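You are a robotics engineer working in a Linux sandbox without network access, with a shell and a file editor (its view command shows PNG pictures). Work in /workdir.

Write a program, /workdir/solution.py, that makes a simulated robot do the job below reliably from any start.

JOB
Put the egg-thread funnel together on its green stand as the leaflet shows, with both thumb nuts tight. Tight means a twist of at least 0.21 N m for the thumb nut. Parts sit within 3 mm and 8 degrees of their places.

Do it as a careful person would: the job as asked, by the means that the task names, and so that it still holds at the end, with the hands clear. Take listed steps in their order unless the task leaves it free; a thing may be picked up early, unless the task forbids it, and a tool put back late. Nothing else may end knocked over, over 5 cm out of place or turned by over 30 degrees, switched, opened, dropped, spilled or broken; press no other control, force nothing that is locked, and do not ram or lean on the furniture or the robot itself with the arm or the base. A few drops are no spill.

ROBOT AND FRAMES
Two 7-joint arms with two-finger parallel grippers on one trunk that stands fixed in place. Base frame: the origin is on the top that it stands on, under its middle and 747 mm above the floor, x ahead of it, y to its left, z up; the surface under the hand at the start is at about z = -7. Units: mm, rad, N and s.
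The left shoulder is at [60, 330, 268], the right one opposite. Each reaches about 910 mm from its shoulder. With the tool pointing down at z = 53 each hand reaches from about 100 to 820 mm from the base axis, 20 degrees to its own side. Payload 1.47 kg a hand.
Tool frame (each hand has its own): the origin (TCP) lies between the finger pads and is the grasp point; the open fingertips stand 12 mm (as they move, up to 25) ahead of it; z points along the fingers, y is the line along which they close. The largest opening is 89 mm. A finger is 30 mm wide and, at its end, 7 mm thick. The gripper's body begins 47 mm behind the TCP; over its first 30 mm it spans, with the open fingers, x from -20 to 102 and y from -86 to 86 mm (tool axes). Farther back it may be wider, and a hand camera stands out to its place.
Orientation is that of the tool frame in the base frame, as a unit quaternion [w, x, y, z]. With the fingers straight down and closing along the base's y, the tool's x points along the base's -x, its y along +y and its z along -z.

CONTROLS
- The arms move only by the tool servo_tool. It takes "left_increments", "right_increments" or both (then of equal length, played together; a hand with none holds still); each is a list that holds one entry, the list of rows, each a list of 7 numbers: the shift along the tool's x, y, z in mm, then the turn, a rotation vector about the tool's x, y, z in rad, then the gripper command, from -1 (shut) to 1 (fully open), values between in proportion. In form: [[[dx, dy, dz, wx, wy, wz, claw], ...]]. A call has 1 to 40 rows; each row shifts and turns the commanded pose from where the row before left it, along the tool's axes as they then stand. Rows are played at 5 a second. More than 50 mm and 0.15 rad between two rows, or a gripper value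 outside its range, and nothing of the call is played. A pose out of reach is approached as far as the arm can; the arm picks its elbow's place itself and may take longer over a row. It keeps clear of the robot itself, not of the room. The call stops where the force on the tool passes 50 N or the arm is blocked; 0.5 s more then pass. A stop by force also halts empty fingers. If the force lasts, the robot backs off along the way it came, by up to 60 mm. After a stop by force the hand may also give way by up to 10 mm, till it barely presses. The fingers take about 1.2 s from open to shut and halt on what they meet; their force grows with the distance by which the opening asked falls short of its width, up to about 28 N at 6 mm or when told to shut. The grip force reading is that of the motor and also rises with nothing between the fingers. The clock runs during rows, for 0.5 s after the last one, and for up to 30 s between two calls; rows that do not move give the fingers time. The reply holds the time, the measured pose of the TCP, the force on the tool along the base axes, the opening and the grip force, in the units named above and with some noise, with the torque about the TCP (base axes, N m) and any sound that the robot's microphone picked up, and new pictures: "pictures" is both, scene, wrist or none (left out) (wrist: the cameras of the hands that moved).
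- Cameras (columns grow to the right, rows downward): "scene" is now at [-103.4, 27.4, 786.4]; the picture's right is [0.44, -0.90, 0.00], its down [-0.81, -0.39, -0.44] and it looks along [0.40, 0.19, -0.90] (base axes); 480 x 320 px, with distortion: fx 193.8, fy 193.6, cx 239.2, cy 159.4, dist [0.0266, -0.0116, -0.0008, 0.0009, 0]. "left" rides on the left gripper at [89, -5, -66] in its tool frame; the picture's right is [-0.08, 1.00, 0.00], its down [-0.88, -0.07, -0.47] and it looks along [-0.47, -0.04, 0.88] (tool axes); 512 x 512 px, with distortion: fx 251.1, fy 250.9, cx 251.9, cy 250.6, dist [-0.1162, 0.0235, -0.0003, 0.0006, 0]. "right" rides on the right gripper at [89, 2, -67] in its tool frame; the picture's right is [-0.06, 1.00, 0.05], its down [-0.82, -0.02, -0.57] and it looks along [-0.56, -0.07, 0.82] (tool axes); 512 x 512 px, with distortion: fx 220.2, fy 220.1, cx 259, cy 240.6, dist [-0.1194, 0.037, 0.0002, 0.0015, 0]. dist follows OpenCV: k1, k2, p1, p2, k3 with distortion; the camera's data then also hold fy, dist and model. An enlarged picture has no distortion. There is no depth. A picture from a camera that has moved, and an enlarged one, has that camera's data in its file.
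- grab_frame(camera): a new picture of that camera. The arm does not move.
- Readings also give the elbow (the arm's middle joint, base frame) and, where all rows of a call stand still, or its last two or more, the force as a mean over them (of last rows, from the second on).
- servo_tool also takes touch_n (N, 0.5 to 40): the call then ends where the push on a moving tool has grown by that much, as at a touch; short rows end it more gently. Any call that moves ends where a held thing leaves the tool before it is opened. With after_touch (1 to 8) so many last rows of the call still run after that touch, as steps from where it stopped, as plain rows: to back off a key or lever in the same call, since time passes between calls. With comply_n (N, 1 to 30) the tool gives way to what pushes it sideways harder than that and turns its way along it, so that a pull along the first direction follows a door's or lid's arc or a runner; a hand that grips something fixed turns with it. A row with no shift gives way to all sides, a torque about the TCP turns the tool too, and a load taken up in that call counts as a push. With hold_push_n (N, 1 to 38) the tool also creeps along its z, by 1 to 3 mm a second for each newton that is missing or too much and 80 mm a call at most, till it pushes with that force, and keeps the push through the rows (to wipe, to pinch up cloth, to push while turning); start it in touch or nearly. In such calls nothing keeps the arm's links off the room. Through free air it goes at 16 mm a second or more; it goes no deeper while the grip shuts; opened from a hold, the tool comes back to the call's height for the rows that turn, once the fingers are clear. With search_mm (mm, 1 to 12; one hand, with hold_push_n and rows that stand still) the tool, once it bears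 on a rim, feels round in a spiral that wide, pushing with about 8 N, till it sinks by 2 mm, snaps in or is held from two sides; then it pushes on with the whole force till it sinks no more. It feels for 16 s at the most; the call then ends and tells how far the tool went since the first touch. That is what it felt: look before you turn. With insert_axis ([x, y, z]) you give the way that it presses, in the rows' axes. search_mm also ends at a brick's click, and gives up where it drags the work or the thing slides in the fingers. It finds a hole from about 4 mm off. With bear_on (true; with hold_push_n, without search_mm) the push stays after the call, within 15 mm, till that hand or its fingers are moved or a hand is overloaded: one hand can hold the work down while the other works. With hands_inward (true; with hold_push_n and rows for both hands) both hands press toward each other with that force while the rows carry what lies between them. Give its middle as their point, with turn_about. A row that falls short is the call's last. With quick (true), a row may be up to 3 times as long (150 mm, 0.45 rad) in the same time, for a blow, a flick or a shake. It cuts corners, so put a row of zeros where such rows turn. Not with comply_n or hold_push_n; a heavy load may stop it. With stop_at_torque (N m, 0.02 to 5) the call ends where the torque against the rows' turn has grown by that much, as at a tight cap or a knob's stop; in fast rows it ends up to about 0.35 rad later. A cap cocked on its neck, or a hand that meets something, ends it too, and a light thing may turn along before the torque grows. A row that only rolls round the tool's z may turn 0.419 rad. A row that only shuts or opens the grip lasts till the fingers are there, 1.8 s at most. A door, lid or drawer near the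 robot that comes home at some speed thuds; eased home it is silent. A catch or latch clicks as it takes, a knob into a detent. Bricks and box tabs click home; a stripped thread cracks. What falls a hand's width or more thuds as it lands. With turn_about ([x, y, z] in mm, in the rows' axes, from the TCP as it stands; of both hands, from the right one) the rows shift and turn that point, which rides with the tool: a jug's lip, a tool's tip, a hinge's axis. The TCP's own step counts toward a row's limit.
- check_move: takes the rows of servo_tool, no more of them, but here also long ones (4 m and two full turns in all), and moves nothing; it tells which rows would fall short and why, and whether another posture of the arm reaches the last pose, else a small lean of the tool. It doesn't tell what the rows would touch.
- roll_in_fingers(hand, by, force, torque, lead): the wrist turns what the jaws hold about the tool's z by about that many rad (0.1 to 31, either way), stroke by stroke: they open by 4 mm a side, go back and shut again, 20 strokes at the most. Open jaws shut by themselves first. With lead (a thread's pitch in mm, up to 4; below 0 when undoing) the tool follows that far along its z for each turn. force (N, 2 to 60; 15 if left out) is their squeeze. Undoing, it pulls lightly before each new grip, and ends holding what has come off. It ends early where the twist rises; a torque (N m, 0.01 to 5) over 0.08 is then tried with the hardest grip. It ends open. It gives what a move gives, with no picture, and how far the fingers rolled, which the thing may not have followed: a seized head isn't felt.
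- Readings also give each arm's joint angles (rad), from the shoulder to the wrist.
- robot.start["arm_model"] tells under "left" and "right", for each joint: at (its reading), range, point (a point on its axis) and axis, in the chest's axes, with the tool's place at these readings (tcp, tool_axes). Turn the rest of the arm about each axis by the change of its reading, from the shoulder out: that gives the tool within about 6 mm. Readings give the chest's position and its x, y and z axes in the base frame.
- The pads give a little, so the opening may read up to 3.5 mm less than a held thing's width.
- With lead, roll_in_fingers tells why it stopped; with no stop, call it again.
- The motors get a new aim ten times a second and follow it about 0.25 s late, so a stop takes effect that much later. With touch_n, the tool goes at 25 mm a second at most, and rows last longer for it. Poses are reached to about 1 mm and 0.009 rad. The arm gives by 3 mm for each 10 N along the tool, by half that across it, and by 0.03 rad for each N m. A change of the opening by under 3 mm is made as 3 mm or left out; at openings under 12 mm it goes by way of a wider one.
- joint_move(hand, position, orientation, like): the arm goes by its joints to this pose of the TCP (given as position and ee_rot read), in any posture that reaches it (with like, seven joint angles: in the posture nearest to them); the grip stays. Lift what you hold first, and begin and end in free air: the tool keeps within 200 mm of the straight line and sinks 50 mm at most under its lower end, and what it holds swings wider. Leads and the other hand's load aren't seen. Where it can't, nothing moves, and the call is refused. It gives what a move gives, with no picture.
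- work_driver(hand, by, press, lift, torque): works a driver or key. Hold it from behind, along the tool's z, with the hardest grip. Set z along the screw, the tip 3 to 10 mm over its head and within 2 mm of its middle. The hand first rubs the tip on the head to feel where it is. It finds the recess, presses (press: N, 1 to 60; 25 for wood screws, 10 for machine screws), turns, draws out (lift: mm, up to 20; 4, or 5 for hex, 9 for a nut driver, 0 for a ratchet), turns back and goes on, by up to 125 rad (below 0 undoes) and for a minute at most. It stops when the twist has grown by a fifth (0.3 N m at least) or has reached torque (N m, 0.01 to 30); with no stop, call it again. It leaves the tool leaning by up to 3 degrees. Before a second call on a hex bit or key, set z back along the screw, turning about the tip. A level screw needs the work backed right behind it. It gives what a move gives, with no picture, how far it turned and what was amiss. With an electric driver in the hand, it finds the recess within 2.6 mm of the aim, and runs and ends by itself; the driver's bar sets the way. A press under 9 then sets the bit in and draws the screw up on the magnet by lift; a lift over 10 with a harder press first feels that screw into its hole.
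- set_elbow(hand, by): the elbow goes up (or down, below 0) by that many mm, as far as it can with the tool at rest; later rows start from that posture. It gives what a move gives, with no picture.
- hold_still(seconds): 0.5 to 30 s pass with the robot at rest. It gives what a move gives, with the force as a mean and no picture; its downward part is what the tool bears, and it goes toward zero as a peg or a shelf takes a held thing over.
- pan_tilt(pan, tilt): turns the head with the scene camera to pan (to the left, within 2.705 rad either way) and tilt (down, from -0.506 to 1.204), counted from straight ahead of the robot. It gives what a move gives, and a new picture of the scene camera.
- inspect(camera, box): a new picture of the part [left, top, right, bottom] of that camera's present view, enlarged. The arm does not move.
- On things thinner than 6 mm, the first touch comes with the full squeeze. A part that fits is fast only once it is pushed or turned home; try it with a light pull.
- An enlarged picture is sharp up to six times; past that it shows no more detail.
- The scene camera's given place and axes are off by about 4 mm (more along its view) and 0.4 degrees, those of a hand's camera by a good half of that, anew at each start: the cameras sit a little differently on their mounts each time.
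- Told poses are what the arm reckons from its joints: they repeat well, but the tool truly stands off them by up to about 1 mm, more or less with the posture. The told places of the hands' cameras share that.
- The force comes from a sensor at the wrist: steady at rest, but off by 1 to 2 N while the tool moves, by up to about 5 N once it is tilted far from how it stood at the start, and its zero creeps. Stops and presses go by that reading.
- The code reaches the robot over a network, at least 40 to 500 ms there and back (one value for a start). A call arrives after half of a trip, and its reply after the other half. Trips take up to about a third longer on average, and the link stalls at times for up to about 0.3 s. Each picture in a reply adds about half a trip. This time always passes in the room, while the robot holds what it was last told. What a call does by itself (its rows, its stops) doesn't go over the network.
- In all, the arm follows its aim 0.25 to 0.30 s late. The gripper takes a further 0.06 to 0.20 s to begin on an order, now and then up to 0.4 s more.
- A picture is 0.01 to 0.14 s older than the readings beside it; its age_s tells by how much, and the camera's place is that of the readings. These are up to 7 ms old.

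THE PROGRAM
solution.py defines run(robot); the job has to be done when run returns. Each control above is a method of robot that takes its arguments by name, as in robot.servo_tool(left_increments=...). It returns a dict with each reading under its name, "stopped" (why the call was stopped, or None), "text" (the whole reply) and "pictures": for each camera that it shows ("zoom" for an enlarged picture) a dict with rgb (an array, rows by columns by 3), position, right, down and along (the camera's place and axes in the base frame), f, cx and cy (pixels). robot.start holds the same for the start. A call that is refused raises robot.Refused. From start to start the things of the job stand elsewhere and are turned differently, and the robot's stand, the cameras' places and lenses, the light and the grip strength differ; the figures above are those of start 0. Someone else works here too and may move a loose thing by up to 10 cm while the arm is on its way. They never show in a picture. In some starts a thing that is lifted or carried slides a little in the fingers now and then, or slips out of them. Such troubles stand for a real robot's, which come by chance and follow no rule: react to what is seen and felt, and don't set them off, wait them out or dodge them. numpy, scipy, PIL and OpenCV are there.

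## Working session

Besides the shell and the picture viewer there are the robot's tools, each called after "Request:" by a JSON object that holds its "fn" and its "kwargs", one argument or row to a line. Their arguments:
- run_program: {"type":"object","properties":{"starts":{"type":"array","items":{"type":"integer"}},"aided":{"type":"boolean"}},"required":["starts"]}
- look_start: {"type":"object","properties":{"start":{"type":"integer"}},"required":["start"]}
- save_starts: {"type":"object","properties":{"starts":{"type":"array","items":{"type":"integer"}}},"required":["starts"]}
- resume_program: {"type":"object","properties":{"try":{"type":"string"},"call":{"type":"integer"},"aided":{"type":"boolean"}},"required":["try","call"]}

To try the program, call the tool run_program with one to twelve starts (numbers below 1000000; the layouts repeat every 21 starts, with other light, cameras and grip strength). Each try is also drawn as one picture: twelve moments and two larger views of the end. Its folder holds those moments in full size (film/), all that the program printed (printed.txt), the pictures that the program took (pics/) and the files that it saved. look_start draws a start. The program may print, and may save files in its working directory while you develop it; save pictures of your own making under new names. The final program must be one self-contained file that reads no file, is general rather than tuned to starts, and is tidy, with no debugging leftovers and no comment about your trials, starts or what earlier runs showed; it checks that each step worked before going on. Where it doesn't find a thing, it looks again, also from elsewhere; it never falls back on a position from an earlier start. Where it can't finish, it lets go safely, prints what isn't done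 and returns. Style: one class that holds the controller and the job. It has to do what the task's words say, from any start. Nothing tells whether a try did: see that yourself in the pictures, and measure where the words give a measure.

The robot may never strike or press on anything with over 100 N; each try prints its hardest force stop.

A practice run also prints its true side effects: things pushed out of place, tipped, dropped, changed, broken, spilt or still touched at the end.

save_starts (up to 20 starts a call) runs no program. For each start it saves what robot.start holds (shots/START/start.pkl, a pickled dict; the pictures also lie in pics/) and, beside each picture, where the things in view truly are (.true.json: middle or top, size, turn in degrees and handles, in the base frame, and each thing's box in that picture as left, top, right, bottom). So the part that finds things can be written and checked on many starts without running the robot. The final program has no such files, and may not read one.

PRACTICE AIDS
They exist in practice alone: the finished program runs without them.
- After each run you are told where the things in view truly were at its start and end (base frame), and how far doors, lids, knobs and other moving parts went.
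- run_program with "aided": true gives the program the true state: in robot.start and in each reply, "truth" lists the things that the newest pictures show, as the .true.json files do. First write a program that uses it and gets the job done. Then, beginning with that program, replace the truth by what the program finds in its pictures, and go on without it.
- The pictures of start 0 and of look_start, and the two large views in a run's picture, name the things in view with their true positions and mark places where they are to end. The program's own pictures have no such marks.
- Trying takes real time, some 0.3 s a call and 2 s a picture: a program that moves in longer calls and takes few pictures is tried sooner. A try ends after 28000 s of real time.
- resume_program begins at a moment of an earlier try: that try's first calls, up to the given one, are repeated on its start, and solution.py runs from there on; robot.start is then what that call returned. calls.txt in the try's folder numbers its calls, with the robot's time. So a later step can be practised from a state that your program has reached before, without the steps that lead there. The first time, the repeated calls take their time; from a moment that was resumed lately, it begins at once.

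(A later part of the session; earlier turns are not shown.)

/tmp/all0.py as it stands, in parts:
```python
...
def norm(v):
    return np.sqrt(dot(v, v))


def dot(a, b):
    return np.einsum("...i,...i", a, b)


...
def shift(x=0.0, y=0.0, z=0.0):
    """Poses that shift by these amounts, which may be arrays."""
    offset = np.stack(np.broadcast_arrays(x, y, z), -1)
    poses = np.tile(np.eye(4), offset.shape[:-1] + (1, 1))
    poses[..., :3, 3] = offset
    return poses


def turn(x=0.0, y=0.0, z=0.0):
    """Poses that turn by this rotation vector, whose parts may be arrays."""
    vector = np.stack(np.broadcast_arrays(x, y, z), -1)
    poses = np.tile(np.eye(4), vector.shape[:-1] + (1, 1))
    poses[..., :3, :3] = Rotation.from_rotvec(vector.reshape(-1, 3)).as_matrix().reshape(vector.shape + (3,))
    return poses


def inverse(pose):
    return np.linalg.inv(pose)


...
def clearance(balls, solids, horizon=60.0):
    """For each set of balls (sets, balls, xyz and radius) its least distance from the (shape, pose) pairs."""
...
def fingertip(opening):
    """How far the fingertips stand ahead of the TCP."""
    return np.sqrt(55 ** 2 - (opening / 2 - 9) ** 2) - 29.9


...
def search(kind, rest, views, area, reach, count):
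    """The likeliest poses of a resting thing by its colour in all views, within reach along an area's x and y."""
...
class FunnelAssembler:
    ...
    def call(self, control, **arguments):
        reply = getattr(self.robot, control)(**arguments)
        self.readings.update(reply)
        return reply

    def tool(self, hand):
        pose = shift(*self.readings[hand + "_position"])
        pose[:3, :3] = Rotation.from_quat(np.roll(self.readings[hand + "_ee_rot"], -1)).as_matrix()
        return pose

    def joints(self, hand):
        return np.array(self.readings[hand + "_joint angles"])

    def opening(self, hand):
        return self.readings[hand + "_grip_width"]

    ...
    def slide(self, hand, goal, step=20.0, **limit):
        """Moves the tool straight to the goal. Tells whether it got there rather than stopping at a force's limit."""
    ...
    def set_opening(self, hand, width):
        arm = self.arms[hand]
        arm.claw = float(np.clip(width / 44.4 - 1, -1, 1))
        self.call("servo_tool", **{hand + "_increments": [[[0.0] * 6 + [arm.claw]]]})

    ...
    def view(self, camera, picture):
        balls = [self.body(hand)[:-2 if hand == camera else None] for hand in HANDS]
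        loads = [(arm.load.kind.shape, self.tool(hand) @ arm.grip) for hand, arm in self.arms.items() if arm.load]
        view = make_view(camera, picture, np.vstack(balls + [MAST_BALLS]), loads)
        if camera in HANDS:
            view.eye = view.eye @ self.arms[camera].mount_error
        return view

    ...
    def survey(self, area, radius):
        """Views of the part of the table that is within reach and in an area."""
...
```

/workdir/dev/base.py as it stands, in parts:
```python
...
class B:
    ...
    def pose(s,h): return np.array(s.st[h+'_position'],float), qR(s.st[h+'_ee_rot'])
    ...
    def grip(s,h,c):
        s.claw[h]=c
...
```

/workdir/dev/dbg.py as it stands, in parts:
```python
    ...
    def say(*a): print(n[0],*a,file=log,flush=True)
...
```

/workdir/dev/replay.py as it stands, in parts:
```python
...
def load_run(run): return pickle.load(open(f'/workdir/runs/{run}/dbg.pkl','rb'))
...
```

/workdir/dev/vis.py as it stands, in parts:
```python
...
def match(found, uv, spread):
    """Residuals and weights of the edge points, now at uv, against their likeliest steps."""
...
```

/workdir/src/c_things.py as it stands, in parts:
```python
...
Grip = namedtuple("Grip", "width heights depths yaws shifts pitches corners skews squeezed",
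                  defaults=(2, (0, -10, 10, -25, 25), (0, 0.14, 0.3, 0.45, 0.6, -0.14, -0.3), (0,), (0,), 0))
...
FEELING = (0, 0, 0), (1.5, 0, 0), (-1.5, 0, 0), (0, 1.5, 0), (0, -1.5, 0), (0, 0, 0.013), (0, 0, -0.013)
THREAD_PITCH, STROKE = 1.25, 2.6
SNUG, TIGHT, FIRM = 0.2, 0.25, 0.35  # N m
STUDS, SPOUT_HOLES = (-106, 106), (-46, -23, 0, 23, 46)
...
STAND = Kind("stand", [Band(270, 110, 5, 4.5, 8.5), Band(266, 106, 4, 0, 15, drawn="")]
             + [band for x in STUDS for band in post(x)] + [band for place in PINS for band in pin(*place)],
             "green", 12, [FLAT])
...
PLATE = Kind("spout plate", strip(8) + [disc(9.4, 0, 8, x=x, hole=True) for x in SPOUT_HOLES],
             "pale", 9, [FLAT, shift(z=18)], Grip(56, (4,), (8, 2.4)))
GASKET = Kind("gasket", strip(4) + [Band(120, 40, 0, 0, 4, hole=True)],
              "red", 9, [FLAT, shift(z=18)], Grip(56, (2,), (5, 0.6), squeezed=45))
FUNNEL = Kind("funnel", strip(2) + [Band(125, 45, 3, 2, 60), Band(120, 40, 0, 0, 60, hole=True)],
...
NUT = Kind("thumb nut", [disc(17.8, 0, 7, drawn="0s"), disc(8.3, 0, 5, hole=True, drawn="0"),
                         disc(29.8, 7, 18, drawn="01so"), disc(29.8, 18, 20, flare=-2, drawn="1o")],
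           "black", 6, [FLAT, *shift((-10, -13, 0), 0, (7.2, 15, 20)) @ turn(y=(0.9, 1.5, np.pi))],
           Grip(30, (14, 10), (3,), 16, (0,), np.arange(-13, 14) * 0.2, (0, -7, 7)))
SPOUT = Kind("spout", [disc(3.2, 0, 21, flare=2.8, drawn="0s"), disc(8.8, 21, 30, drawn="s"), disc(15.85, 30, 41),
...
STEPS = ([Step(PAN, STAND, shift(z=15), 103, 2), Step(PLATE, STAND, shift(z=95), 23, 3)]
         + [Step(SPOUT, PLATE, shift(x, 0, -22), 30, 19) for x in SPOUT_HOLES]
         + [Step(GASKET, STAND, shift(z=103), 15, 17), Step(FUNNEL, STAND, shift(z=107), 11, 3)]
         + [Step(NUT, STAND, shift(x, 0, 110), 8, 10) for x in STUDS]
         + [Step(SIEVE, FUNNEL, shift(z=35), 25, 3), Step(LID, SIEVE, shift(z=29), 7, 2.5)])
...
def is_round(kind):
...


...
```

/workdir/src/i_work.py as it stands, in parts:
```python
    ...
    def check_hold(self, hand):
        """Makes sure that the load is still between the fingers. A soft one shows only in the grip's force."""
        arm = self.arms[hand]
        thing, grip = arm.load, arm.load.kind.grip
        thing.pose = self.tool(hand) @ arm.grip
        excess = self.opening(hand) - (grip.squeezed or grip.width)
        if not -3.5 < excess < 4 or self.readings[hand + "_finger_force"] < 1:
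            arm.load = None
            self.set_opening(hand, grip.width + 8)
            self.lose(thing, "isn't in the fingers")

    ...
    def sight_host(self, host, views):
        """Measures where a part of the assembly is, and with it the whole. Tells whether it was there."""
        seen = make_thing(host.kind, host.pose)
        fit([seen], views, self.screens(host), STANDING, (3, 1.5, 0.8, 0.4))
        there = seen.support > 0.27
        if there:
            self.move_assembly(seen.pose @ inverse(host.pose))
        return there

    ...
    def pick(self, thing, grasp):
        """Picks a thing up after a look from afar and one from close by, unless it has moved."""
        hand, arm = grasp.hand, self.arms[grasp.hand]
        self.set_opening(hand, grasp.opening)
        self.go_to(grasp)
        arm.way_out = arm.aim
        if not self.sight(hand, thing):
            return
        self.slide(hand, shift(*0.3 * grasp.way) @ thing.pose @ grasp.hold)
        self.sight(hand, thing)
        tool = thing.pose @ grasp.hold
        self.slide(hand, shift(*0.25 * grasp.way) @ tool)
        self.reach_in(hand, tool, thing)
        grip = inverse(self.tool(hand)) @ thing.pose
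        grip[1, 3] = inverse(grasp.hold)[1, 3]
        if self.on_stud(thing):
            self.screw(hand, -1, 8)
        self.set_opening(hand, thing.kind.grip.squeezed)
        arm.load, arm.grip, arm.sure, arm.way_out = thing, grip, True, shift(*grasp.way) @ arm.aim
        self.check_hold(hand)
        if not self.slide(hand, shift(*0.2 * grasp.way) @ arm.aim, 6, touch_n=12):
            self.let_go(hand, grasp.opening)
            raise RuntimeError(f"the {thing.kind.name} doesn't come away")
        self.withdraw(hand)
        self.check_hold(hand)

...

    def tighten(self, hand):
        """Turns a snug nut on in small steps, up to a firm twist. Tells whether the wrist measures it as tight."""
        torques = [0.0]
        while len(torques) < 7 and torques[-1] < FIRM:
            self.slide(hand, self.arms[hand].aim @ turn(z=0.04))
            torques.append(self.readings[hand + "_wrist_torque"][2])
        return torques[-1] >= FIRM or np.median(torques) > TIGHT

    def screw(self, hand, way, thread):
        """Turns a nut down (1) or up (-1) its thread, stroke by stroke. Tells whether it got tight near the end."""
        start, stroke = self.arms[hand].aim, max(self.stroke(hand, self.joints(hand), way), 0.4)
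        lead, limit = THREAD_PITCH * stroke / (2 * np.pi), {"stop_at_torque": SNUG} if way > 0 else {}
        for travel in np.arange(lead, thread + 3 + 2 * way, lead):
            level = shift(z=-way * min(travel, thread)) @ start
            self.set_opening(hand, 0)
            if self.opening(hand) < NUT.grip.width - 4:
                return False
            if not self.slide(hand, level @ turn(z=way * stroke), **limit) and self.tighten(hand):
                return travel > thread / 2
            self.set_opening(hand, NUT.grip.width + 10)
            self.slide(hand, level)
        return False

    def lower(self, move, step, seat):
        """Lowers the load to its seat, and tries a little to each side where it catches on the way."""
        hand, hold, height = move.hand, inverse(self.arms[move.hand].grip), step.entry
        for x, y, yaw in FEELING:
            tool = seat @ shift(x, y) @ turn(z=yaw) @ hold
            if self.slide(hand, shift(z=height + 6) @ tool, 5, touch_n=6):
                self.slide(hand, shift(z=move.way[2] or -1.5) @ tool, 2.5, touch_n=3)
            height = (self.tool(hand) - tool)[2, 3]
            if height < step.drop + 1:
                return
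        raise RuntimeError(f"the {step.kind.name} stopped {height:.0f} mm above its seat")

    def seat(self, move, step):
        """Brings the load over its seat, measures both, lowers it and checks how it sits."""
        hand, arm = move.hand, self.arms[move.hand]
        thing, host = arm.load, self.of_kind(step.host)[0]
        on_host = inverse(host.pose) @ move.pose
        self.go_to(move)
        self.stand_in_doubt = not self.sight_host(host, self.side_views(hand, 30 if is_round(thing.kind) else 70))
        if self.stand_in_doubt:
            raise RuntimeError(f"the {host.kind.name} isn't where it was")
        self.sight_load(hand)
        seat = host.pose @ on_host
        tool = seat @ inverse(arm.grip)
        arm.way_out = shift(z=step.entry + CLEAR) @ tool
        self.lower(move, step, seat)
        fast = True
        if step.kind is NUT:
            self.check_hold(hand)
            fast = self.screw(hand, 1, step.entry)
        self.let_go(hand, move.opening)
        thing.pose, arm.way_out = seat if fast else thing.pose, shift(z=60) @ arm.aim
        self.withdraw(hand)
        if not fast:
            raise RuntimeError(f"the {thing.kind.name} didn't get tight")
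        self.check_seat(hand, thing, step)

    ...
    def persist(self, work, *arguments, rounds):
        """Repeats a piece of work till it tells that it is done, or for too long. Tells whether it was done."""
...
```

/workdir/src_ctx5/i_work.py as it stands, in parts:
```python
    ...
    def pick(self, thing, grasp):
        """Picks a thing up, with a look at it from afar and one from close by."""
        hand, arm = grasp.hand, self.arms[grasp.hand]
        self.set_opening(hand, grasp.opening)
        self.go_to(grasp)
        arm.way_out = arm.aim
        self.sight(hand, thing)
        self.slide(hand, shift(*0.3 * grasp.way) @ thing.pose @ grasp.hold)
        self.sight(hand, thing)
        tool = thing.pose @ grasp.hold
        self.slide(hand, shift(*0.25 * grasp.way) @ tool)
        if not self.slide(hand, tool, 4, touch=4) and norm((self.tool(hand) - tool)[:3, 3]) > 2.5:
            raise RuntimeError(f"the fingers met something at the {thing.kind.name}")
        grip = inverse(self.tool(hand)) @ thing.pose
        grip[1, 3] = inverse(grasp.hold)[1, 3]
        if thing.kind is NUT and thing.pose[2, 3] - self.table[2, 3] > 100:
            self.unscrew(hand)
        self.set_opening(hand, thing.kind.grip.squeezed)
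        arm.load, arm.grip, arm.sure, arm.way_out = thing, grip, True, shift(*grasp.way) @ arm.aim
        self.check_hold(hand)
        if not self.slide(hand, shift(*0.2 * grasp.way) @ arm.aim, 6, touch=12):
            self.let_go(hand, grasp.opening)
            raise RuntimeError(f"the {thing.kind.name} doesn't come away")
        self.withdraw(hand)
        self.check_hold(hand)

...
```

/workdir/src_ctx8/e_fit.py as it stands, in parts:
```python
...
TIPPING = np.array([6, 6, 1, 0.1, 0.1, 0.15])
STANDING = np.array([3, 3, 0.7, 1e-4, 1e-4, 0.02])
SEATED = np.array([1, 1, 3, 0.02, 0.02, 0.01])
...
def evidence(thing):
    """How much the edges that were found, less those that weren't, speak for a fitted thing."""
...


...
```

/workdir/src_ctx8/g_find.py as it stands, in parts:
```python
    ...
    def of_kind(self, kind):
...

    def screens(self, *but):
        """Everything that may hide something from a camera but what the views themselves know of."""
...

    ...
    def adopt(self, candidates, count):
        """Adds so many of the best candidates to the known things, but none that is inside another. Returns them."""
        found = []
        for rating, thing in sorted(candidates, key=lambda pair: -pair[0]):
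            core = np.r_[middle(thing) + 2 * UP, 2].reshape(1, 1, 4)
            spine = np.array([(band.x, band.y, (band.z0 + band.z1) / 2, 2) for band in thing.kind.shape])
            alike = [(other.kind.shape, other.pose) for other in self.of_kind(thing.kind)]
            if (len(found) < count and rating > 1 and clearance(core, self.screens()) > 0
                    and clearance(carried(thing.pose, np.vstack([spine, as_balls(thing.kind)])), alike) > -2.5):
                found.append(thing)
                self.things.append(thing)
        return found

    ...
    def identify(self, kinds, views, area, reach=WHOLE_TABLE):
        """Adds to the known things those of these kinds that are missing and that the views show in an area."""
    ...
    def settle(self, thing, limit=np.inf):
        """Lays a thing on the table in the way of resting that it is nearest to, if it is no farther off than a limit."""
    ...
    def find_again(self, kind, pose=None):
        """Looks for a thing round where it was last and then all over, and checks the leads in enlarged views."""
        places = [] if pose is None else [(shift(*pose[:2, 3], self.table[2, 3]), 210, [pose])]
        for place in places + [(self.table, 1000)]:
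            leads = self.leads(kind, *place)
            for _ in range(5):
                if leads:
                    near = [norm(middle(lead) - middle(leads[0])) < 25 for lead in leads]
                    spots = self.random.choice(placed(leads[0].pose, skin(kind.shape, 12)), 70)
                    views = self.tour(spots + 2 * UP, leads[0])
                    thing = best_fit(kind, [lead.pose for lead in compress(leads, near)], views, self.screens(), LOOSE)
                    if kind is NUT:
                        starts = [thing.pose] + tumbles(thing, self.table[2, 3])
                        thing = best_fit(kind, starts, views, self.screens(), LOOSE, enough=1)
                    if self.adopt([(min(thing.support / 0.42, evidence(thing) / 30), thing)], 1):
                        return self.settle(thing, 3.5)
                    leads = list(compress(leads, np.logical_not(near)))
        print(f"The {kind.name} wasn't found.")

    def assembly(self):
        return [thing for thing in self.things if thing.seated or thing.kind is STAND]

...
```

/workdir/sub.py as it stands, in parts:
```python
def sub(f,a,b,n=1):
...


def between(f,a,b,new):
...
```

```bash
cd /workdir && python - <<'E'
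from sub import sub, between
between('src/i_work.py','    def screw(','    def lower(','''    def strokes(self, hand, way, sink=0.0):
        """Grips a nut anew for each tool pose that it gives: the end of a stroke down (1) or up (-1) the thread.

        After the first stroke the fingers reach so much deeper.
        """
        start, stroke = self.arms[hand].aim, max(self.stroke(hand, self.joints(hand), way), 0.4)
        lead = THREAD_PITCH * stroke / (2 * np.pi)
        for travel in np.arange(lead, THREAD + 5, lead):
            self.set_opening(hand, 0)
            if self.opening(hand) < NUT.grip.width - 4:
                return
            level = shift(z=-way * min(travel, THREAD) - sink) @ start
            yield shift(z=sink * (travel == lead)) @ level @ turn(z=way * stroke)
            self.set_opening(hand, NUT.grip.width + 10)
            self.slide(hand, level)

    def screw_on(self, hand):
        """Turns the nut in the fingers down its stud. Tells whether it got tight, and not too soon."""
        self.check_hold(hand)
        arm, top = self.arms[hand], self.tool(hand)[2, 3]
        sink = inverse(arm.grip)[2, 3] - fingertip(NUT.grip.width) - 9
        for goal in self.strokes(hand, 1, sink):
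            if not self.slide(hand, goal, stop_at_torque=SNUG) and self.tighten(hand):
                return top - goal[2, 3] - sink > THREAD / 2
        return False

    def unscrew(self, hand):
        """Turns a nut up its stud till it follows a light pull."""
        for goal in self.strokes(hand, -1):
            self.slide(hand, goal)
            if self.slide(hand, shift(z=4) @ goal, 1, touch_n=4):
                return

''')
sub('src/i_work.py','''        fast = True
        if step.kind is NUT:
            self.check_hold(hand)
            fast = self.screw(hand, 1, step.entry)
''','''        fast = step.kind is not NUT or self.screw_on(hand)
''')
sub('src/i_work.py','self.screw(hand, -1, 8)','self.unscrew(hand)')
sub('src/c_things.py','THREAD_PITCH, STROKE = 1.25, 2.6','THREAD, THREAD_PITCH, STROKE = 8, 1.25, 2.6')
sub('src/c_things.py','shift(x, 0, 110), 8, 10)','shift(x, 0, 110), THREAD, 10)')
sub('src/i_work.py','''        excess = self.opening(hand) - (grip.squeezed or grip.width)
        if not -3.5 < excess < 4 or self.readings[hand + "_finger_force"] < 1:
''','''        fitting = (grip.squeezed or grip.width) - 3.5 < self.opening(hand) < grip.width + 4
        if not fitting or self.readings[hand + "_finger_force"] < 1:
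''')
sub('src/e_fit.py','STANDING = np.array([3, 3, 0.7, 1e-4, 1e-4, 0.02])','STANDING = np.array([2, 2, 0.5, 1e-4, 1e-4, 0.006])')
between('src/g_find.py','    def assembly(',None,'''    def seated(self):
        return [thing for thing in self.things if thing.seated]

    def move_assembly(self, host, pose):
        """Gives the stand or a part on it a new pose, and takes the seated parts along."""
        change = pose @ inverse(host.pose)
        for thing in self.seated():
            thing.pose = change @ thing.pose
        host.pose = pose

    def find_assembly(self):
        """Looks for the stand round where it was."""
        stand, known = self.of_kind(STAND)[0], self.things
        views = self.survey(stand.pose, 250)
        self.things = [thing for thing in known if not thing.seated and thing is not stand]
        self.identify([STAND], views, stand.pose, (140, 140))
        found, self.things, self.stand_in_doubt = self.of_kind(STAND), known, False
        for seen in found:
            self.settle(seen)
            reversed_ends = dot(seen.pose[:3, 0], stand.pose[:3, 0]) < 0
            self.move_assembly(stand, seen.pose @ turn(z=np.pi * reversed_ends))
''')
sub('src/i_work.py','self.move_assembly(seen.pose @ inverse(host.pose))','self.move_assembly(host, seen.pose)')
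sub('src/g_find.py','clearance(core, self.screens()) > 0','clearance(core, self.screens(*self.seated())) > 0')
sub('src/g_find.py','''                    if self.adopt([(min(thing.support / 0.42, evidence(thing) / 30), thing)], 1):
''','''                    rating = min(thing.support / (0.42 if is_round(kind) else 0.52), evidence(thing) / 30)
                    if self.adopt([(rating, thing)], 1):
''')
E
grep -n "assembly()" src/*.py
cat > dev/x_tight.py <<'E'
def peek(h,tag):
    t0=job.readings[h+'_wrist_torque']; r=job.call('hold_still',seconds=1); t1=r[h+'_wrist_torque']
    r=job.call('grab_frame',camera=h); job.view(h,r['pictures'][h]); T=job.tool(h)
    t=min([t for t in r['truth'] if t['name']=='thumb nut'],key=lambda t:norm(T[:3,3]-t['centre']))
    say('PEEK',tag,t0,t1,r.get(h+'_wrist_torque'),'tool %.1f'%np.degrees(np.arctan2(T[1,0],T[0,0])),{k:v for k,v in t.items() if k in('centre','turn','turned','yaw','turn_deg')} or t)
old=job.tighten
def tight(h):
    peek(h,'stop'); r=old(h); peek(h,'after %s'%r)
    if r:
        job.set_opening(h,40); peek(h,'open'); job.set_opening(h,0); peek(h,'shut')
        for k in range(14): job.slide(h,job.arms[h].aim@turn(z=0.012)); peek(h,'on')
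        job.set_opening(h,40); job.set_opening(h,0); peek(h,'shut')
        for k in range(14): job.slide(h,job.arms[h].aim@turn(z=-0.012*(1+k//4))); peek(h,'back')
        for k in range(16): job.slide(h,job.arms[h].aim@turn(z=0.04)); peek(h,'on')
    return r
job.tighten=tight
job.persist(job.do_step,STEPS[0],rounds=3)
E
sed -n '385,388p' runs/041_start2/calls.txt; python dev/mkres.py 041_start2 387 dev/x_tight.py
```

```text
src/i_work.py:281:            self.find_assembly()
385 592.4 s servo_tool
386 593.7 s servo_tool
387 595.4 s servo_tool
388 598.6 s joint_move
(387, 'do_step')
```

Request:
{"fn": "resume_program", "kwargs": {
  "try": "041_start2",
  "call": 387,
  "aided": true
}}

```text
start 2: the program ran to its end; ended at 930 s after 223 calls; force stops 0; side effects: none; picture: runs/042_start2/film.png
truly, at the start (base frame, mm): drip pan middle [423.0, 29.0, 10.0], turned 101.0 degrees; spout plate middle [237.0, 509.0, 19.0], turned 64.0 degrees; gasket middle [339.0, 480.0, 17.0], turned 78.0 degrees; copper funnel middle [487.0, 457.0, 27.0], turned -64.0 degrees; brass spout middle [514.0, 261.0, 2.0], turned 1.0 degrees; brass spout middle [403.0, 152.0, 2.0], turned -170.0 degrees; brass spout middle [186.0, -246.0, 2.0], turned 169.0 degrees; brass spout middle [115.0, -174.0, 2.0], turned 85.0 degrees; brass spout middle [482.0, -64.0, 2.0], turned 119.0 degrees; yolk sieve middle [448.0, -221.0, 15.0], turned -142.0 degrees; funnel lid middle [346.0, -45.0, 13.0], turned 79.0 degrees; thumb nut middle [221.0, -259.0, 7.0], turned -122.0 degrees; thumb nut middle [142.0, 92.0, 7.0], turned 168.0 degrees; funnel stand middle [304.0, 198.0, 56.0], turned -96.0 degrees; spout rack middle [213.0, -107.0, 15.0], turned -45.0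 degrees; plate rest middle [300.0, 489.0, 6.0], turned -105.0 degrees
truly, at the end (base frame, mm): drip pan middle [303.0, 198.0, 24.0], turned -96.0 degrees; spout plate middle [304.0, 198.0, 96.0], turned 84.0 degrees; gasket middle [304.0, 198.0, 102.0], turned -96.0 degrees; copper funnel middle [304.0, 198.0, 134.0], turned -96.0 degrees; brass spout middle [308.0, 244.0, 90.0], turned -111.0 degrees; brass spout middle [306.0, 220.0, 90.0], turned -79.0 degrees; yolk sieve middle [448.0, -221.0, 15.0], turned -142.0 degrees; funnel lid middle [346.0, -45.0, 13.0], turned 79.0 degrees; thumb nut middle [293.0, 93.0, 117.0], turned 143.0 degrees; thumb nut middle [142.0, 92.0, 7.0], turned 168.0 degrees; funnel stand middle [304.0, 198.0, 56.0], turned -96.0 degrees; spout rack middle [213.0, -107.0, 15.0], turned -45.0 degrees; leaflet middle [649.0, 56.0, 130.0], turned -95.0 degrees; plate rest middle [301.0, 489.0, 6.0], turned -105.0 degrees
calls 610 clock 929.4
```

```bash
cd /workdir && cut -c1-200 runs/042_start2/log.txt | sed 's/\] \[[^]]*\] tool/] tool/; s/.centre.: \[293.0, 93.0, 117.0\], //'
```

```text
387 do_step thumb nut t 595
387 seat thumb nut p0 ^0 t 595
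394   fit sight_host stand sup 0.74 moved [-0.2 -0.2  0. ] [ 0. -0. -0.] err [-0.2  0.5  0.2] tilt 0.0/0
395   fit sight_load thumb nut sup 0.73 moved [ 0.3 -0.1 -3.1] [0.1 0.4 0. ] err [0.9 0.3 0.7] tilt 0.5/0
397   lower left 10.0 False [0.0, 0.1, 0.4] [-0.05, -0.01, 0.02]
399   roll [ 1 True [292.6  92.8 154. ] [ 1.2 -0.4 -0.4  2.6 -0.2  0.9 -2.1] [0.5, 1.1, -3.6] [-0.23, -0.11, 0.02]
431   roll [ 9 True [292.7  93.  146.6] [ 1.2 -0.4 -0.4  2.7 -0.2  0.8 -2.1] [-1.8, 2.6, 5.4] [-0.1, 0.09, 0.06]
455   STOP servo_tool stopped in row 11 (left hand): the torque grew by the amount asked; the commanded pose is now the measured one
455   roll [ 15 False [292.9  92.5 143.6] [ 1.  -0.4 -0.2  2.7 -0.1  0.8 -1. ] [0.9, 0.1, -0.3] [0.0, 0.06, -0.12]
457 PEEK stop [0.0, 0.06, -0.12] [0.01, 0.03, -0.06] None tool -107.5 {'yaw': 161.0}
458   tighten [-0.05, 0.08, 0.29]
459   tighten [-0.02, 0.06, 0.28]
460   tighten [0.07, 0.04, 0.31]
461   tighten [0.01, 0.01, 0.33]
462   tighten [0.01, 0.04, 0.42]
464 PEEK after True [0.01, 0.04, 0.42] [0.01, 0.06, 0.22] None tool -118.2 {'yaw': 151.0}
467 PEEK open [0.0, 0.03, 0.03] [-0.01, 0.02, 0.03] None tool -118.7 {'yaw': 151.0}
470 PEEK shut [-0.21, -0.25, 0.0] [0.28, 0.37, 0.02] None tool -118.7 {'yaw': 151.0}
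473 PEEK on [-0.27, -0.28, 0.21] [0.14, 0.23, 0.17] None tool -118.9 {'yaw': 150.0}
476 PEEK on [-0.16, -0.09, 0.44] [-0.18, -0.15, 0.14] None tool -119.7 {'yaw': 150.0}
479 PEEK on [0.22, 0.38, 0.33] [-0.22, -0.27, 0.11] None tool -120.5 {'yaw': 149.0}
482 PEEK on [0.19, 0.27, 0.44] [-0.05, 0.1, 0.15] None tool -121.2 {'yaw': 149.0}
485 PEEK on [0.27, 0.4, 0.25] [0.27, 0.51, 0.22] None tool -121.7 {'yaw': 149.0}
488 PEEK on [-0.16, -0.12, 0.32] [-0.25, -0.31, 0.12] None tool -122.5 {'yaw': 148.0}
491 PEEK on [0.1, 0.11, 0.35] [0.11, 0.21, 0.23] None tool -123.1 {'yaw': 148.0}
494 PEEK on [0.04, 0.07, 0.44] [-0.01, 0.04, 0.26] None tool -123.7 {'yaw': 148.0}
497 PEEK on [-0.08, 0.14, 0.43] [0.23, 0.32, 0.29] None tool -124.5 {'yaw': 147.0}
500 PEEK on [0.27, 0.38, 0.37] [0.27, 0.35, 0.23] None tool -125.3 {'yaw': 147.0}
503 PEEK on [0.1, 0.16, 0.38] [0.09, 0.23, 0.27] None tool -125.9 {'yaw': 147.0}
506 PEEK on [-0.14, -0.1, 0.45] [0.27, 0.39, 0.26] None tool -126.7 {'yaw': 146.0}
509 PEEK on [0.07, 0.14, 0.43] [-0.12, -0.1, 0.14] None tool -127.5 {'yaw': 146.0}
512 PEEK on [0.14, 0.17, 0.24] [0.2, 0.21, 0.16] None tool -127.8 {'yaw': 146.0}
516 PEEK shut [-0.01, 0.06, 0.04] [0.01, 0.04, 0.1] None tool -128.3 {'yaw': 146.0}
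519 PEEK back [0.01, 0.01, -0.18] [-0.02, 0.04, -0.09] None tool -127.9 {'yaw': 146.0}
522 PEEK back [-0.02, 0.05, -0.37] [-0.02, 0.03, -0.16] None tool -127.2 {'yaw': 147.0}
525 PEEK back [-0.03, 0.03, -0.35] [-0.01, 0.01, -0.15] None tool -126.4 {'yaw': 147.0}
528 PEEK back [0.0, 0.03, -0.18] [-0.02, 0.04, -0.14] None tool -125.9 {'yaw': 148.0}
531 PEEK back [0.0, 0.03, -0.32] [-0.01, 0.0, -0.16] None tool -124.6 {'yaw': 149.0}
534 PEEK back [-0.02, -0.07, -0.37] [0.0, 0.02, -0.13] None tool -123.0 {'yaw': 150.0}
537 PEEK back [-0.04, 0.06, -0.24] [0.01, 0.0, -0.11] None tool -121.7 {'yaw': 152.0}
540 PEEK back [0.01, 0.02, -0.22] [-0.01, 0.03, -0.14] None tool -120.4 {'yaw': 153.0}
543 PEEK back [-0.06, 0.11, -0.21] [0.01, 0.05, -0.08] None tool -118.2 {'yaw': 155.0}
546 PEEK back [0.03, -0.02, -0.25] [-0.05, 0.03, -0.02] None tool -116.1 {'yaw': 157.0}
549 PEEK back [0.06, 0.02, -0.21] [-0.01, 0.01, -0.06] None tool -114.2 {'yaw': 159.0}
552 PEEK back [-0.05, 0.04, -0.17] [-0.04, 0.01, -0.07] None tool -112.0 {'yaw': 161.0}
555 PEEK back [-0.05, -0.01, -0.08] [-0.04, 0.02, -0.04] None tool -109.1 {'yaw': 164.0}
558 PEEK back [0.07, -0.05, -0.06] [-0.02, -0.01, -0.02] None tool -106.4 {'yaw': 166.0}
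561 PEEK on [0.01, 0.01, 0.2] [0.01, 0.0, 0.07] None tool -108.2 {'yaw': 165.0}
564 PEEK on [0.0, -0.05, 0.2] [-0.01, 0.0, 0.11] None tool -110.9 {'yaw': 162.0}
567 PEEK on [-0.05, 0.04, 0.2] [-0.06, 0.04, 0.18] None tool -112.8 {'yaw': 160.0}
570 PEEK on [-0.1, 0.04, 0.31] [-0.07, 0.03, 0.17] None tool -115.3 {'yaw': 158.0}
573 PEEK on [0.02, 0.07, 0.36] [-0.06, 0.04, 0.18] None tool -117.5 {'yaw': 156.0}
576 PEEK on [0.02, 0.0, 0.34] [-0.2, -0.28, 0.1] None tool -119.9 {'yaw': 154.0}
579 PEEK on [-0.07, -0.05, 0.36] [-0.26, -0.27, 0.14] None tool -122.2 {'yaw': 151.0}
582 PEEK on [-0.18, -0.15, 0.42] [-0.27, -0.26, 0.17] None tool -124.2 {'yaw': 150.0}
585 PEEK on [-0.18, -0.13, 0.44] [-0.27, -0.31, 0.13] None tool -126.5 {'yaw': 148.0}
588 PEEK on [0.04, 0.07, 0.48] [0.31, 0.4, 0.22] None tool -128.8 {'yaw': 146.0}
591 PEEK on [0.0, 0.04, 0.51] [-0.12, -0.15, 0.24] None tool -131.0 {'yaw': 145.0}
594 PEEK on [0.01, 0.08, 0.37] [0.05, 0.13, 0.24] None tool -133.4 {'yaw': 144.0}
597 PEEK on [-0.01, 0.07, 0.36] [-0.1, -0.01, 0.23] None tool -135.8 {'yaw': 144.0}
600 PEEK on [-0.04, 0.06, 0.29] [-0.03, 0.02, 0.22] None tool -138.2 {'yaw': 144.0}
603 PEEK on [-0.05, 0.02, 0.38] [-0.05, 0.05, 0.24] None tool -140.2 {'yaw': 143.0}
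606 PEEK on [0.13, 0.18, 0.42] [-0.18, -0.08, 0.33] None tool -142.4 {'yaw': 143.0}
606 let_go w 28.7 f 28.2 z 108.1 t 925
609   fit sight_host stand sup 0.67 moved [ 0.9  0.3 -0. ] [ 0.  -0.  -0.1] err [0.6 0.8 0.2] tilt 0.0/0
610   fit check_seat thumb nut sup 0.65 moved [-1.2 -1.   2.2] [-0.6 -0.3  0. ] err [-0.5 -0.7  2.4] tilt 0.6/0
```

```bash
cd /workdir && python - <<'E'
from sub import sub, between
between('src/i_work.py','    def tighten(','    def strokes(','''    def tighten(self, hand):
        """Turns a snug nut on in small steps, no harder than firmly. Tells whether most of them measured it tight."""
        torques = [0.0]
        while len(torques) < 15 and min(torques[-2:]) < FIRM:
            self.slide(hand, self.arms[hand].aim @ turn(z=0.04))
            torques.append(self.readings[hand + "_wrist_torque"][2])
        return min(torques[-2:]) >= FIRM or np.median(torques) > TIGHT

''')
sub('src/i_work.py','''        sink = inverse(arm.grip)[2, 3] - fingertip(NUT.grip.width) - 9
        for goal in self.strokes(hand, 1, sink):
            if not self.slide(hand, goal, stop_at_torque=SNUG) and self.tighten(hand):
                return top - goal[2, 3] - sink > THREAD / 2
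''','''        sink, snug = inverse(arm.grip)[2, 3] - fingertip(NUT.grip.width) - 9, False
        for goal in self.strokes(hand, 1, sink):
            if snug and self.tighten(hand):
                return top - goal[2, 3] - sink > 0.6 * THREAD
            snug = not self.slide(hand, goal, stop_at_torque=SNUG)
''')
sub('src/c_things.py','SNUG, TIGHT, FIRM = 0.2, 0.25, 0.35  # N m','SNUG, TIGHT, FIRM = 0.2, 0.27, 0.5  # N m')
E
cat > dev/x_tight.py <<'E'
def peek(h,tag):
    r=job.call('hold_still',seconds=1); t1=r[h+'_wrist_torque']
    r=job.call('grab_frame',camera=h); job.view(h,r['pictures'][h]); T=job.tool(h)
    t=min([t for t in r['truth'] if t['name']=='thumb nut'],key=lambda t:norm(T[:3,3]-t['centre']))
    say('PEEK',tag,t1,'tool %.1f'%np.degrees(np.arctan2(T[1,0],T[0,0])),t['centre'],t['yaw'])
old=job.tighten
def tight(h):
    peek(h,'stop'); r=old(h); peek(h,'after %s'%r); return r
job.tighten=tight
say('RESULT',job.persist(job.do_step,STEPS[0],rounds=3))
for t in job.of_kind(NUT): t.seated=False
say('RESULT',job.persist(job.do_step,STEPS[0],rounds=6))
say('RESULT',job.persist(job.do_step,STEPS[1],rounds=6))
E
python dev/mkres.py 041_start2 387 dev/x_tight.py
```

```text
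(387, 'do_step')
```

Request:
{"fn": "resume_program", "kwargs": {
  "try": "041_start2",
  "call": 387,
  "aided": true
}}

```text
start 2: the program ran to its end; ended at 1371 s after 341 calls; force stops 0; side effects: fios nut is still touched; picture: runs/043_start2/film.png
truly, at the start (base frame, mm): drip pan middle [423.0, 29.0, 10.0], turned 101.0 degrees; spout plate middle [237.0, 509.0, 19.0], turned 64.0 degrees; gasket middle [339.0, 480.0, 17.0], turned 78.0 degrees; copper funnel middle [487.0, 457.0, 27.0], turned -64.0 degrees; brass spout middle [514.0, 261.0, 2.0], turned 1.0 degrees; brass spout middle [403.0, 152.0, 2.0], turned -170.0 degrees; brass spout middle [186.0, -246.0, 2.0], turned 169.0 degrees; brass spout middle [115.0, -174.0, 2.0], turned 85.0 degrees; brass spout middle [482.0, -64.0, 2.0], turned 119.0 degrees; yolk sieve middle [448.0, -221.0, 15.0], turned -142.0 degrees; funnel lid middle [346.0, -45.0, 13.0], turned 79.0 degrees; thumb nut middle [221.0, -259.0, 7.0], turned -122.0 degrees; thumb nut middle [142.0, 92.0, 7.0], turned 168.0 degrees; funnel stand middle [304.0, 198.0, 56.0], turned -96.0 degrees; spout rack middle [213.0, -107.0, 15.0], turned -45.0 degrees; plate rest middle [300.0, 489.0, 6.0], turned -105.0 degrees
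truly, at the end (base frame, mm): drip pan middle [303.0, 199.0, 24.0], turned -96.0 degrees; spout plate middle [304.0, 198.0, 96.0], turned 84.0 degrees; gasket middle [304.0, 198.0, 102.0], turned -96.0 degrees; copper funnel middle [304.0, 199.0, 134.0], turned -96.0 degrees; yolk sieve middle [448.0, -221.0, 15.0], turned -142.0 degrees; funnel lid middle [346.0, -45.0, 13.0], turned 79.0 degrees; thumb nut middle [292.0, 93.0, 117.0], turned 117.0 degrees; thumb nut middle [415.0, -382.0, 92.0], turned 42.0 degrees; spout rack middle [213.0, -107.0, 15.0], turned -45.0 degrees
Trying again: the thumb nut has slid in the fingers.
Trying again: the left hand was stopped: stopped in row 1 (left hand): the held thing left the tool; the commanded pose is now the measured one.
Trying again: the thumb nut isn't in the fingers.
calls 728 clock 1371.0
```

```bash
cd /workdir && cut -c1-170 runs/043_start2/log.txt | awk '/tighten/{gsub(/\]/,"",$5); printf "%s ",$5; next} {print}'
```

```text
387 do_step thumb nut t 595
387 seat thumb nut p0 ^0 t 595
394   fit sight_host stand sup 0.75 moved [-0.2 -0.1  0.1] [ 0. -0. -0.] err [-0.2  0.5  0.2] tilt 0.0/0
395   fit sight_load thumb nut sup 0.75 moved [ 0.2 -0.2  0.4] [0.4 0.7 0. ] err [ 0.9 -0.2  1.2] tilt 0.8/0
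397   lower left 10.0 False [-0.2, 0.1, 0.4] [-0.03, -0.04, 0.0]
399   roll [ 1 True [292.2  93.  150.5] [ 1.2 -0.4 -0.4  2.7 -0.2  0.9 -2.1] [-1.5, -2.5, -3.0] [-0.42, 0.0, 0.04]
431   roll [ 9 True [292.4  92.9 146.6] [ 1.2 -0.4 -0.4  2.7 -0.2  0.8 -2.1] [-3.7, -0.3, 2.9] [-0.1, 0.2, 0.04]
455   STOP servo_tool stopped in row 10 (left hand): the torque grew by the amount asked; the commanded pose is now the measured one
455   roll [ 15 False [292.9  92.6 143.2] [ 0.9 -0.4 -0.1  2.7 -0.1  0.8 -0.9] [-0.1, -0.6, 0.1] [0.02, 0.02, -0.13]
460 PEEK stop [0.2, -0.04, 0.08] tool -28.0 [292.0, 93.0, 117.0] 166.0
0.11 0.22 0.3 0.28 0.38 0.41 0.43 0.44 0.48 0.52 0.45 0.6 0.59 475 PEEK after True [0.0, -0.04, 0.25] tool -57.2 [292.0, 93.0, 117.0] 144.0
475 let_go w 29.6 f 27.7 z 109.5 t 804
478   fit sight_host stand sup 0.75 moved [-0.   0.5 -0. ] [ 0.  -0.   0.1] err [-0.2  1.   0.2] tilt 0.0/0
479   fit check_seat thumb nut sup 0.66 moved [-0.2 -1.1  1.2] [ 0.  -0.1 -0. ] err [ 1.  -0.6  1.5] tilt 0.1/0
479 RESULT True
479 do_step thumb nut t 807
479 pick thumb nut [293.2  93.6 117.2] left p-0 c1.1 w46 t 807
482   fit sight thumb nut sup 0.66 moved [-0.3 -1.2  2.5] [-0.  0. -0.] err [ 0.8 -0.7  2.8] tilt 0.0/0
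484   fit sight thumb nut sup 0.70 moved [-0.  -0.4 -0.8] [-0.  0. -0.] err [ 0.8 -1.   2. ] tilt 0.0/0
562 do_step thumb nut t 1016
562 seat thumb nut p-0 ^0 t 1016
570   fit sight_host stand sup 0.76 moved [-0.2 -0.3  0.1] [ 0.  -0.  -0.2] err [-0.4  0.7  0.3] tilt 0.0/0
571   fit sight_load thumb nut sup 0.75 moved [-0.6 -0.  -1. ] [0.4 0.9 0. ] err [ 0.5 -0.7  1.2] tilt 1.0/0
573   lower left 10.4 False [0.1, -0.4, -0.2] [0.04, -0.01, 0.0]
575   roll [ 1 True [292.3  92.9 152.5] [ 1.2 -0.4 -0.4  2.6 -0.2  0.9 -2.1] [-1.9, -2.7, -2.9] [-0.17, 0.17, 0.02]
607   roll [ 9 True [292.5  93.3 146.9] [ 1.2 -0.4 -0.4  2.7 -0.2  0.9 -2.1] [-2.1, -3.4, -1.2] [0.01, 0.06, 0.02]
631   STOP servo_tool stopped in row 12 (left hand): the torque grew by the amount asked; the commanded pose is now the measured one
631   roll [ 15 False [292.7  92.7 143.2] [ 0.9 -0.4 -0.1  2.7 -0.1  0.8 -1.1] [-1.4, 0.6, 0.4] [0.04, -0.01, -0.19]
636 PEEK stop [-0.02, 0.06, 0.07] tool -28.1 [292.0, 93.0, 117.0] 133.0
0.07 0.13 0.27 0.29 0.28 0.46 0.43 0.5 0.5 647 PEEK after True [-0.12, 0.18, 0.31] tool -48.7 [292.0, 93.0, 117.0] 117.0
647 let_go w 28.7 f 28.1 z 107.5 t 1217
650   fit sight_host stand sup 0.76 moved [ 0.2  0.2 -0. ] [0. 0. 0.] err [-0.2  0.9  0.3] tilt 0.0/0
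651   fit check_seat thumb nut sup 0.66 moved [ 0.3 -1.1  1.4] [ 0.2 -0.6  0. ] err [ 1.3 -0.7  1.7] tilt 0.6/0
651 RESULT True
651 do_step thumb nut t 1220
651 pick thumb nut [143.3  91.5   7.4] left p0 c1.9 w46 t 1220
655   fit sight thumb nut sup 0.59 moved [-0.8  0.2  0.2] [ 0.  0. -0.] err [ 0.5 -0.3  0.6] tilt 0.0/0
655   fit sight thumb nut sup 0.57 moved [ 0.2 -0.   0.4] [ 1.4 -2.6  0.1] err [ 0.7 -0.4  0.9] tilt 2.9/0
657   fit sight thumb nut sup 0.63 moved [ 0.1 -0.5  0.2] [ 0.  0. -0.] err [ 0.5 -0.9  0.8] tilt 0.0/0
657   fit sight thumb nut sup 0.64 moved [ 0.1 -0.3  0.5] [-0.2 -0.6 -0. ] err [ 0.6 -1.2  1.3] tilt 0.6/0
662 do_step thumb nut t 1238
662 seat thumb nut p-0 ^0 t 1238
671   fit sight_host stand sup 0.75 moved [-0.  -0.5  0.1] [-0.  -0.  -0.1] err [-0.2  0.3  0.4] tilt 0.0/0
672   fit sight_load thumb nut sup 0.70 moved [ 1.1 -0.2 -4.8] [ 0.5 -1.2  0. ] err [ 1.6 -0.   2. ] tilt 1.2/0
672   ERROR the thumb nut has slid in the fingers
672 do_step thumb nut t 1249
672 seat thumb nut p-1 ^0 t 1249
680   STOP servo_tool stopped in row 1 (left hand): the held thing left the tool; the commanded pose is now the measured one
680   SOUND heard: thud
680   ERROR the left hand was stopped: stopped in row 1 (left hand): the held thing left the tool; the commanded pose is now the measured one
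680 do_step thumb nut t 1256
681   ERROR the thumb nut isn't in the fingers
681 do_step thumb nut t 1258
681 find_again thumb nut t 1258
692   fit find_again thumb nut sup 0.66 moved [ 1.5  0.  -1.1] [ 0.2 -0.4  0. ] err [ 1.7  1.2 -0.9] tilt 179.6/180
692   fit find_again thumb nut sup 0.66 moved [ 0. -0. -0.] [-0.  0.  0.] err [ 1.8  1.2 -0.9] tilt 179.6/180
692   adopt [('1.56', [366.0, 352.0, 6.0], True)] ['err [ 1.8  1.2 -0.9] tilt 179.6/180']
692 pick thumb nut [365.7 352.2   7.4] left p65 c7.4 w46 t 1278
698   fit sight thumb nut sup 0.72 moved [-1.9  0.5 -0.8] [-1.   3.9  0. ] err [-0.2  1.7 -0.4] tilt 176.0/180
698   fit sight thumb nut sup 0.72 moved [ 0.2  0.1 -0.8] [  -0.  -176.1    1.6] err [-0.2  1.7 -0.4] tilt 176.0/180
700   fit sight thumb nut sup 0.73 moved [0.6 0.1 0.4] [ 1.8 -2.5 -0.1] err [0.4 1.8 0. ] tilt 178.4/180
700   fit sight thumb nut sup 0.73 moved [0.4 0.1 0.2] [  -0.  -179.2   -2.1] err [0.7 2.  0.6] tilt 178.5/180
705 do_step thumb nut t 1319
705 lay_down left t 1319
710 let_go w 29.6 f 28.2 z 14.4 t 1333
712 pick thumb nut [ 414.9 -384.3   13.1] right p52 c1.1 w46 t 1336
721   fit sight thumb nut sup 0.75 moved [ 0.5  1.3 -0.5] [-4.4 -3.5 -0.7] err [ 0.4 -1.1  1.6] tilt 80.3/80
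721   fit sight thumb nut sup 0.75 moved [-1.8  2.3  5.1] [ 36.4  74.4 -42.8] err [ 0.4 -1.1  1.8] tilt 80.4/80
723   fit sight thumb nut sup 0.73 moved [-0.2  0.4 -0.1] [0.  0.  0.2] err [ 0.1 -0.6  1.5] tilt 80.4/80
723   fit sight thumb nut sup 0.73 moved [-1.8  2.3  5.1] [ 36.9  74.1 -41.9] err [ 0.1 -0.6  1.7] tilt 80.5/80
728 RESULT False
```

```bash
cd /workdir && python - <<'E'
import glob,re,numpy as np
for f in sorted(glob.glob('runs/0[234]*/log.txt')):
    if int(f[5:8])<25: continue
    L=open(f).read().split('\n'); last=''
    for l in L:
        if re.match(r'\d+ (pick|seat|lay_down) ',l): last=l[:40]
        m=re.search(r'sight_load (.*) sup (\S+) moved \[(.*?)\] \[(.*?)\]',l)
        if m:
            d=np.array(m[3].split(),float); a=np.array(m[4].split(),float)
            if np.linalg.norm(d)>2.5 or np.linalg.norm(a)>3: print(f[5:16],l.split()[0],m[1],m[2],d,a)
        if 'STOP' in l and 'left the tool' in l: print(f[5:16],l.split()[0],'OUT',l.split()[2],'after',last)
E
```

```text
025_start0/ 71 drip pan 0.85 [ 0.4  0.1 -3.8] [ 0.4  0.1 -0.4]
025_start0/ 106 spout plate 0.80 [-0.6  0.3 -3.2] [0.1 0.4 0.1]
025_start0/ 207 spout 0.78 [-2.6 -0.2 -2.5] [0.9 1.8 0.2]
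025_start0/ 269 spout 0.75 [-1.1  0.9 -1.6] [ 2.  -2.8  2.2]
025_start19 395 OUT servo_tool after 387 pick gasket [214.5 549.8  12.8] left
025_start7/ 122 OUT joint_move after 121 seat spout p-23 ^10 t 244
027_start17 227 spout 0.71 [-0.9  3.6  1.1] [-0.6  1.  -0.3]
027_start17 413 thumb nut 0.71 [-1.9  0.7 -1.5] [-1.6  1.1  0.1]
027_start19 182 spout 0.84 [-0.9 -0.2 -2.7] [ 0.4 -0.7 -0. ]
027_start7/ 100 spout plate 0.74 [ 0.   0.1 -5.5] [0.  0.1 0. ]
028_start0/ 117 OUT servo_tool after 100 pick drip pan [485.3  44.    5.5] le
028_start0/ 153 drip pan 0.86 [-0.2  2.3  3.7] [-0.  -0.1 -0.2]
028_start0/ 189 spout plate 0.80 [-0.1 -0.2 -4. ] [0.8 0.3 0.1]
028_start0/ 350 spout 0.78 [-3.  -2.2 -1.5] [-5.   3.8 -0. ]
028_start0/ 600 OUT servo_tool after 590 pick sieve [319.8 -43.   10.9] left 
028_start10 149 spout plate 0.79 [ 0.1  0.7 -6.5] [ 0.2 -0.1 -0.2]
028_start10 211 spout 0.82 [-0.4 -0.7 -0.8] [-2.6  1.9  0. ]
028_start10 264 OUT joint_move after 262 seat spout p-31 ^12 t 443
028_start7/ 155 OUT servo_tool after 145 pick spout [ 173.7 -140.6    0.4] le
028_start7/ 181 OUT servo_tool after 165 pick spout [153.4 214.8   0.4] left 
028_start7/ 313 spout 0.85 [-1.3 -1.1 -0. ] [-1.7  3.4 -0. ]
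028_start7/ 346 spout 0.20 [ 1.7 -5.8 -3.4] [-2.1  0.3 -0.3]
034_start14 236 spout 0.78 [ 0.2 -0.2 -0.3] [2.1 2.5 0.4]
034_start3/ 109 drip pan 0.85 [ 0.1 -0.3 -4.6] [-1.7  0.3  0.4]
034_start3/ 170 OUT servo_tool after 157 pick spout [387.7 -84.1   0.4] right
035_start14 502 OUT servo_tool after 489 pick thumb nut [-178.7  614.4    7. 
041_start10 118 drip pan 0.85 [-0.3  0.5 -4.8] [-0.3  0.1  0.2]
041_start10 151 spout plate 0.80 [ 0.3 -0.8 -5.2] [-0.8 -0.3  0.3]
041_start10 607 OUT joint_move after 606 seat lid p-0 ^0 t 1144
041_start12 145 spout plate 0.70 [-0.3 -0.8 -1.2] [14.3  1.5 -0.3]
041_start12 213 spout 0.83 [-0.8 -1.2 -0.5] [-1.2  3.2  0.1]
041_start12 349 gasket 0.82 [ 0.1  0.3 -5.4] [ 0.7  0.1 -0. ]
041_start12 375 OUT servo_tool after 365 pick funnel [384.1 395.8  24.7] left
041_start14 132 drip pan 0.69 [-0.5  1.4 -3.7] [0.9 0.3 0.1]
041_start14 170 spout plate 0.66 [ -0.3   0.3 -11.3] [-0.4 -0.3  0.1]
041_start14 282 spout 0.78 [-2.3  0.8 -2.5] [1.5 2.5 0. ]
041_start2/ 108 OUT servo_tool after 99 seat drip pan p17 ^0 t 196
041_start2/ 395 thumb nut 0.73 [ 0.2 -0.7 -3.1] [-0.1 -0.   0. ]
041_start2/ 755 OUT joint_move after 754 seat sieve p0 ^0 t 1472
041_start4/ 108 drip pan 0.85 [ 0.7  0.7 -4.5] [ 0.7 -0.2  0.2]
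041_start4/ 295 spout 0.81 [-0.7  0.8 -0.3] [2.4 1.9 0. ]
041_start4/ 350 funnel 0.69 [ 0.3  0.  -5.1] [-0.1  0.1  0.2]
042_start2/ 395 thumb nut 0.73 [ 0.3 -0.1 -3.1] [0.1 0.4 0. ]
043_start2/ 672 thumb nut 0.70 [ 1.1 -0.2 -4.8] [ 0.5 -1.2  0. ]
043_start2/ 680 OUT servo_tool after 672 seat thumb nut p-1 ^0 t 1249
```

```bash
cd /workdir && export OMP_NUM_THREADS=1 OPENBLAS_NUM_THREADS=1 && python - <<'E'
from sub import sub, between
sub('src/c_things.py','Grip(30, (14, 10), (3,), 16','Grip(30, (14, 10), (8, 3), 16')
sub('src/c_things.py','Grip(56, (2,), (5, 0.6), squeezed=45)','Grip(56, (2,), (8, 4, 0.6), squeezed=45)')
sub('src/c_things.py','Grip(56, (4,), (8, 2.4))','Grip(56, (4,), (12, 7, 2.4))')
sub('src/i_work.py','fingertip(NUT.grip.width) - 9, False','fingertip(NUT.grip.width) - 6, False')
E
python - <<'E'
exec(open('/workdir/dev/replay.py').read())
D=load_run('041_start18')
for h in D['hops']:
    if 266<h[0]<276: print(h[0],h[1],np.array(h[2]),np.array(h[3]),h[4],sep='\n   ')
E
sed -n '266,277p' runs/041_start18/calls.txt
```

```text
268
   left
   [ 1.68  0.07 -0.48  2.33  0.41  1.16 -2.61]
   [ 1.5   0.32 -0.86  2.02  0.07  2.22 -2.73]
   [ 1.41  0.29 -0.76  2.02  0.06  2.22 -2.69]
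269
   left
   [ 1.41  0.29 -0.76  2.02  0.06  2.22 -2.69]
   [ 0.6   0.59 -0.88  2.26  0.05  1.99 -1.61]
   [ 0.55  0.55 -0.82  2.26  0.03  1.99 -1.56]
270
   left
   [ 0.55  0.55 -0.82  2.26  0.03  1.99 -1.56]
   [-0.21  0.89 -1.    2.51  0.03  1.76 -0.53]
   [-0.23  0.86 -0.99  2.51  0.02  1.76 -0.5 ]
271
   left
   [-0.23  0.86 -0.99  2.51  0.02  1.76 -0.5 ]
   [-1.03  1.17 -1.12  2.76  0.01  1.53  0.57]
   [-1.02  1.18 -1.12  2.76  0.02  1.53  0.56]
272
   left
   [-1.02  1.18 -1.12  2.76  0.02  1.53  0.56]
   [-1.83  1.49 -1.24  3.    0.    1.3   1.64]
   [-1.97  0.76 -1.58  2.96 -0.61  1.54  2.27]
273
   left
   [-1.97  0.76 -1.58  2.96 -0.61  1.54  2.27]
   [-2.49  1.26 -1.1   2.95 -0.12  1.15  2.14]
   [-2.46  1.31 -1.08  2.94 -0.06  1.15  2.09]
274
   left
   [-2.46  1.31 -1.08  2.94 -0.06  1.15  2.09]
   [-2.79  1.5  -0.81  2.94  0.15  0.94  2.11]
   [-2.81  1.48 -0.83  2.94  0.11  0.93  2.14]
266 440.2 s servo_tool
267 441.9 s servo_tool
268 474.0 s joint_move
269 476.3 s joint_move
270 479.2 s joint_move
271 482.1 s joint_move
272 484.9 s joint_move
273 486.7 s joint_move
274 488.0 s joint_move
275 489.2 s servo_tool
276 489.4 s grab_frame
277 490.6 s servo_tool
```

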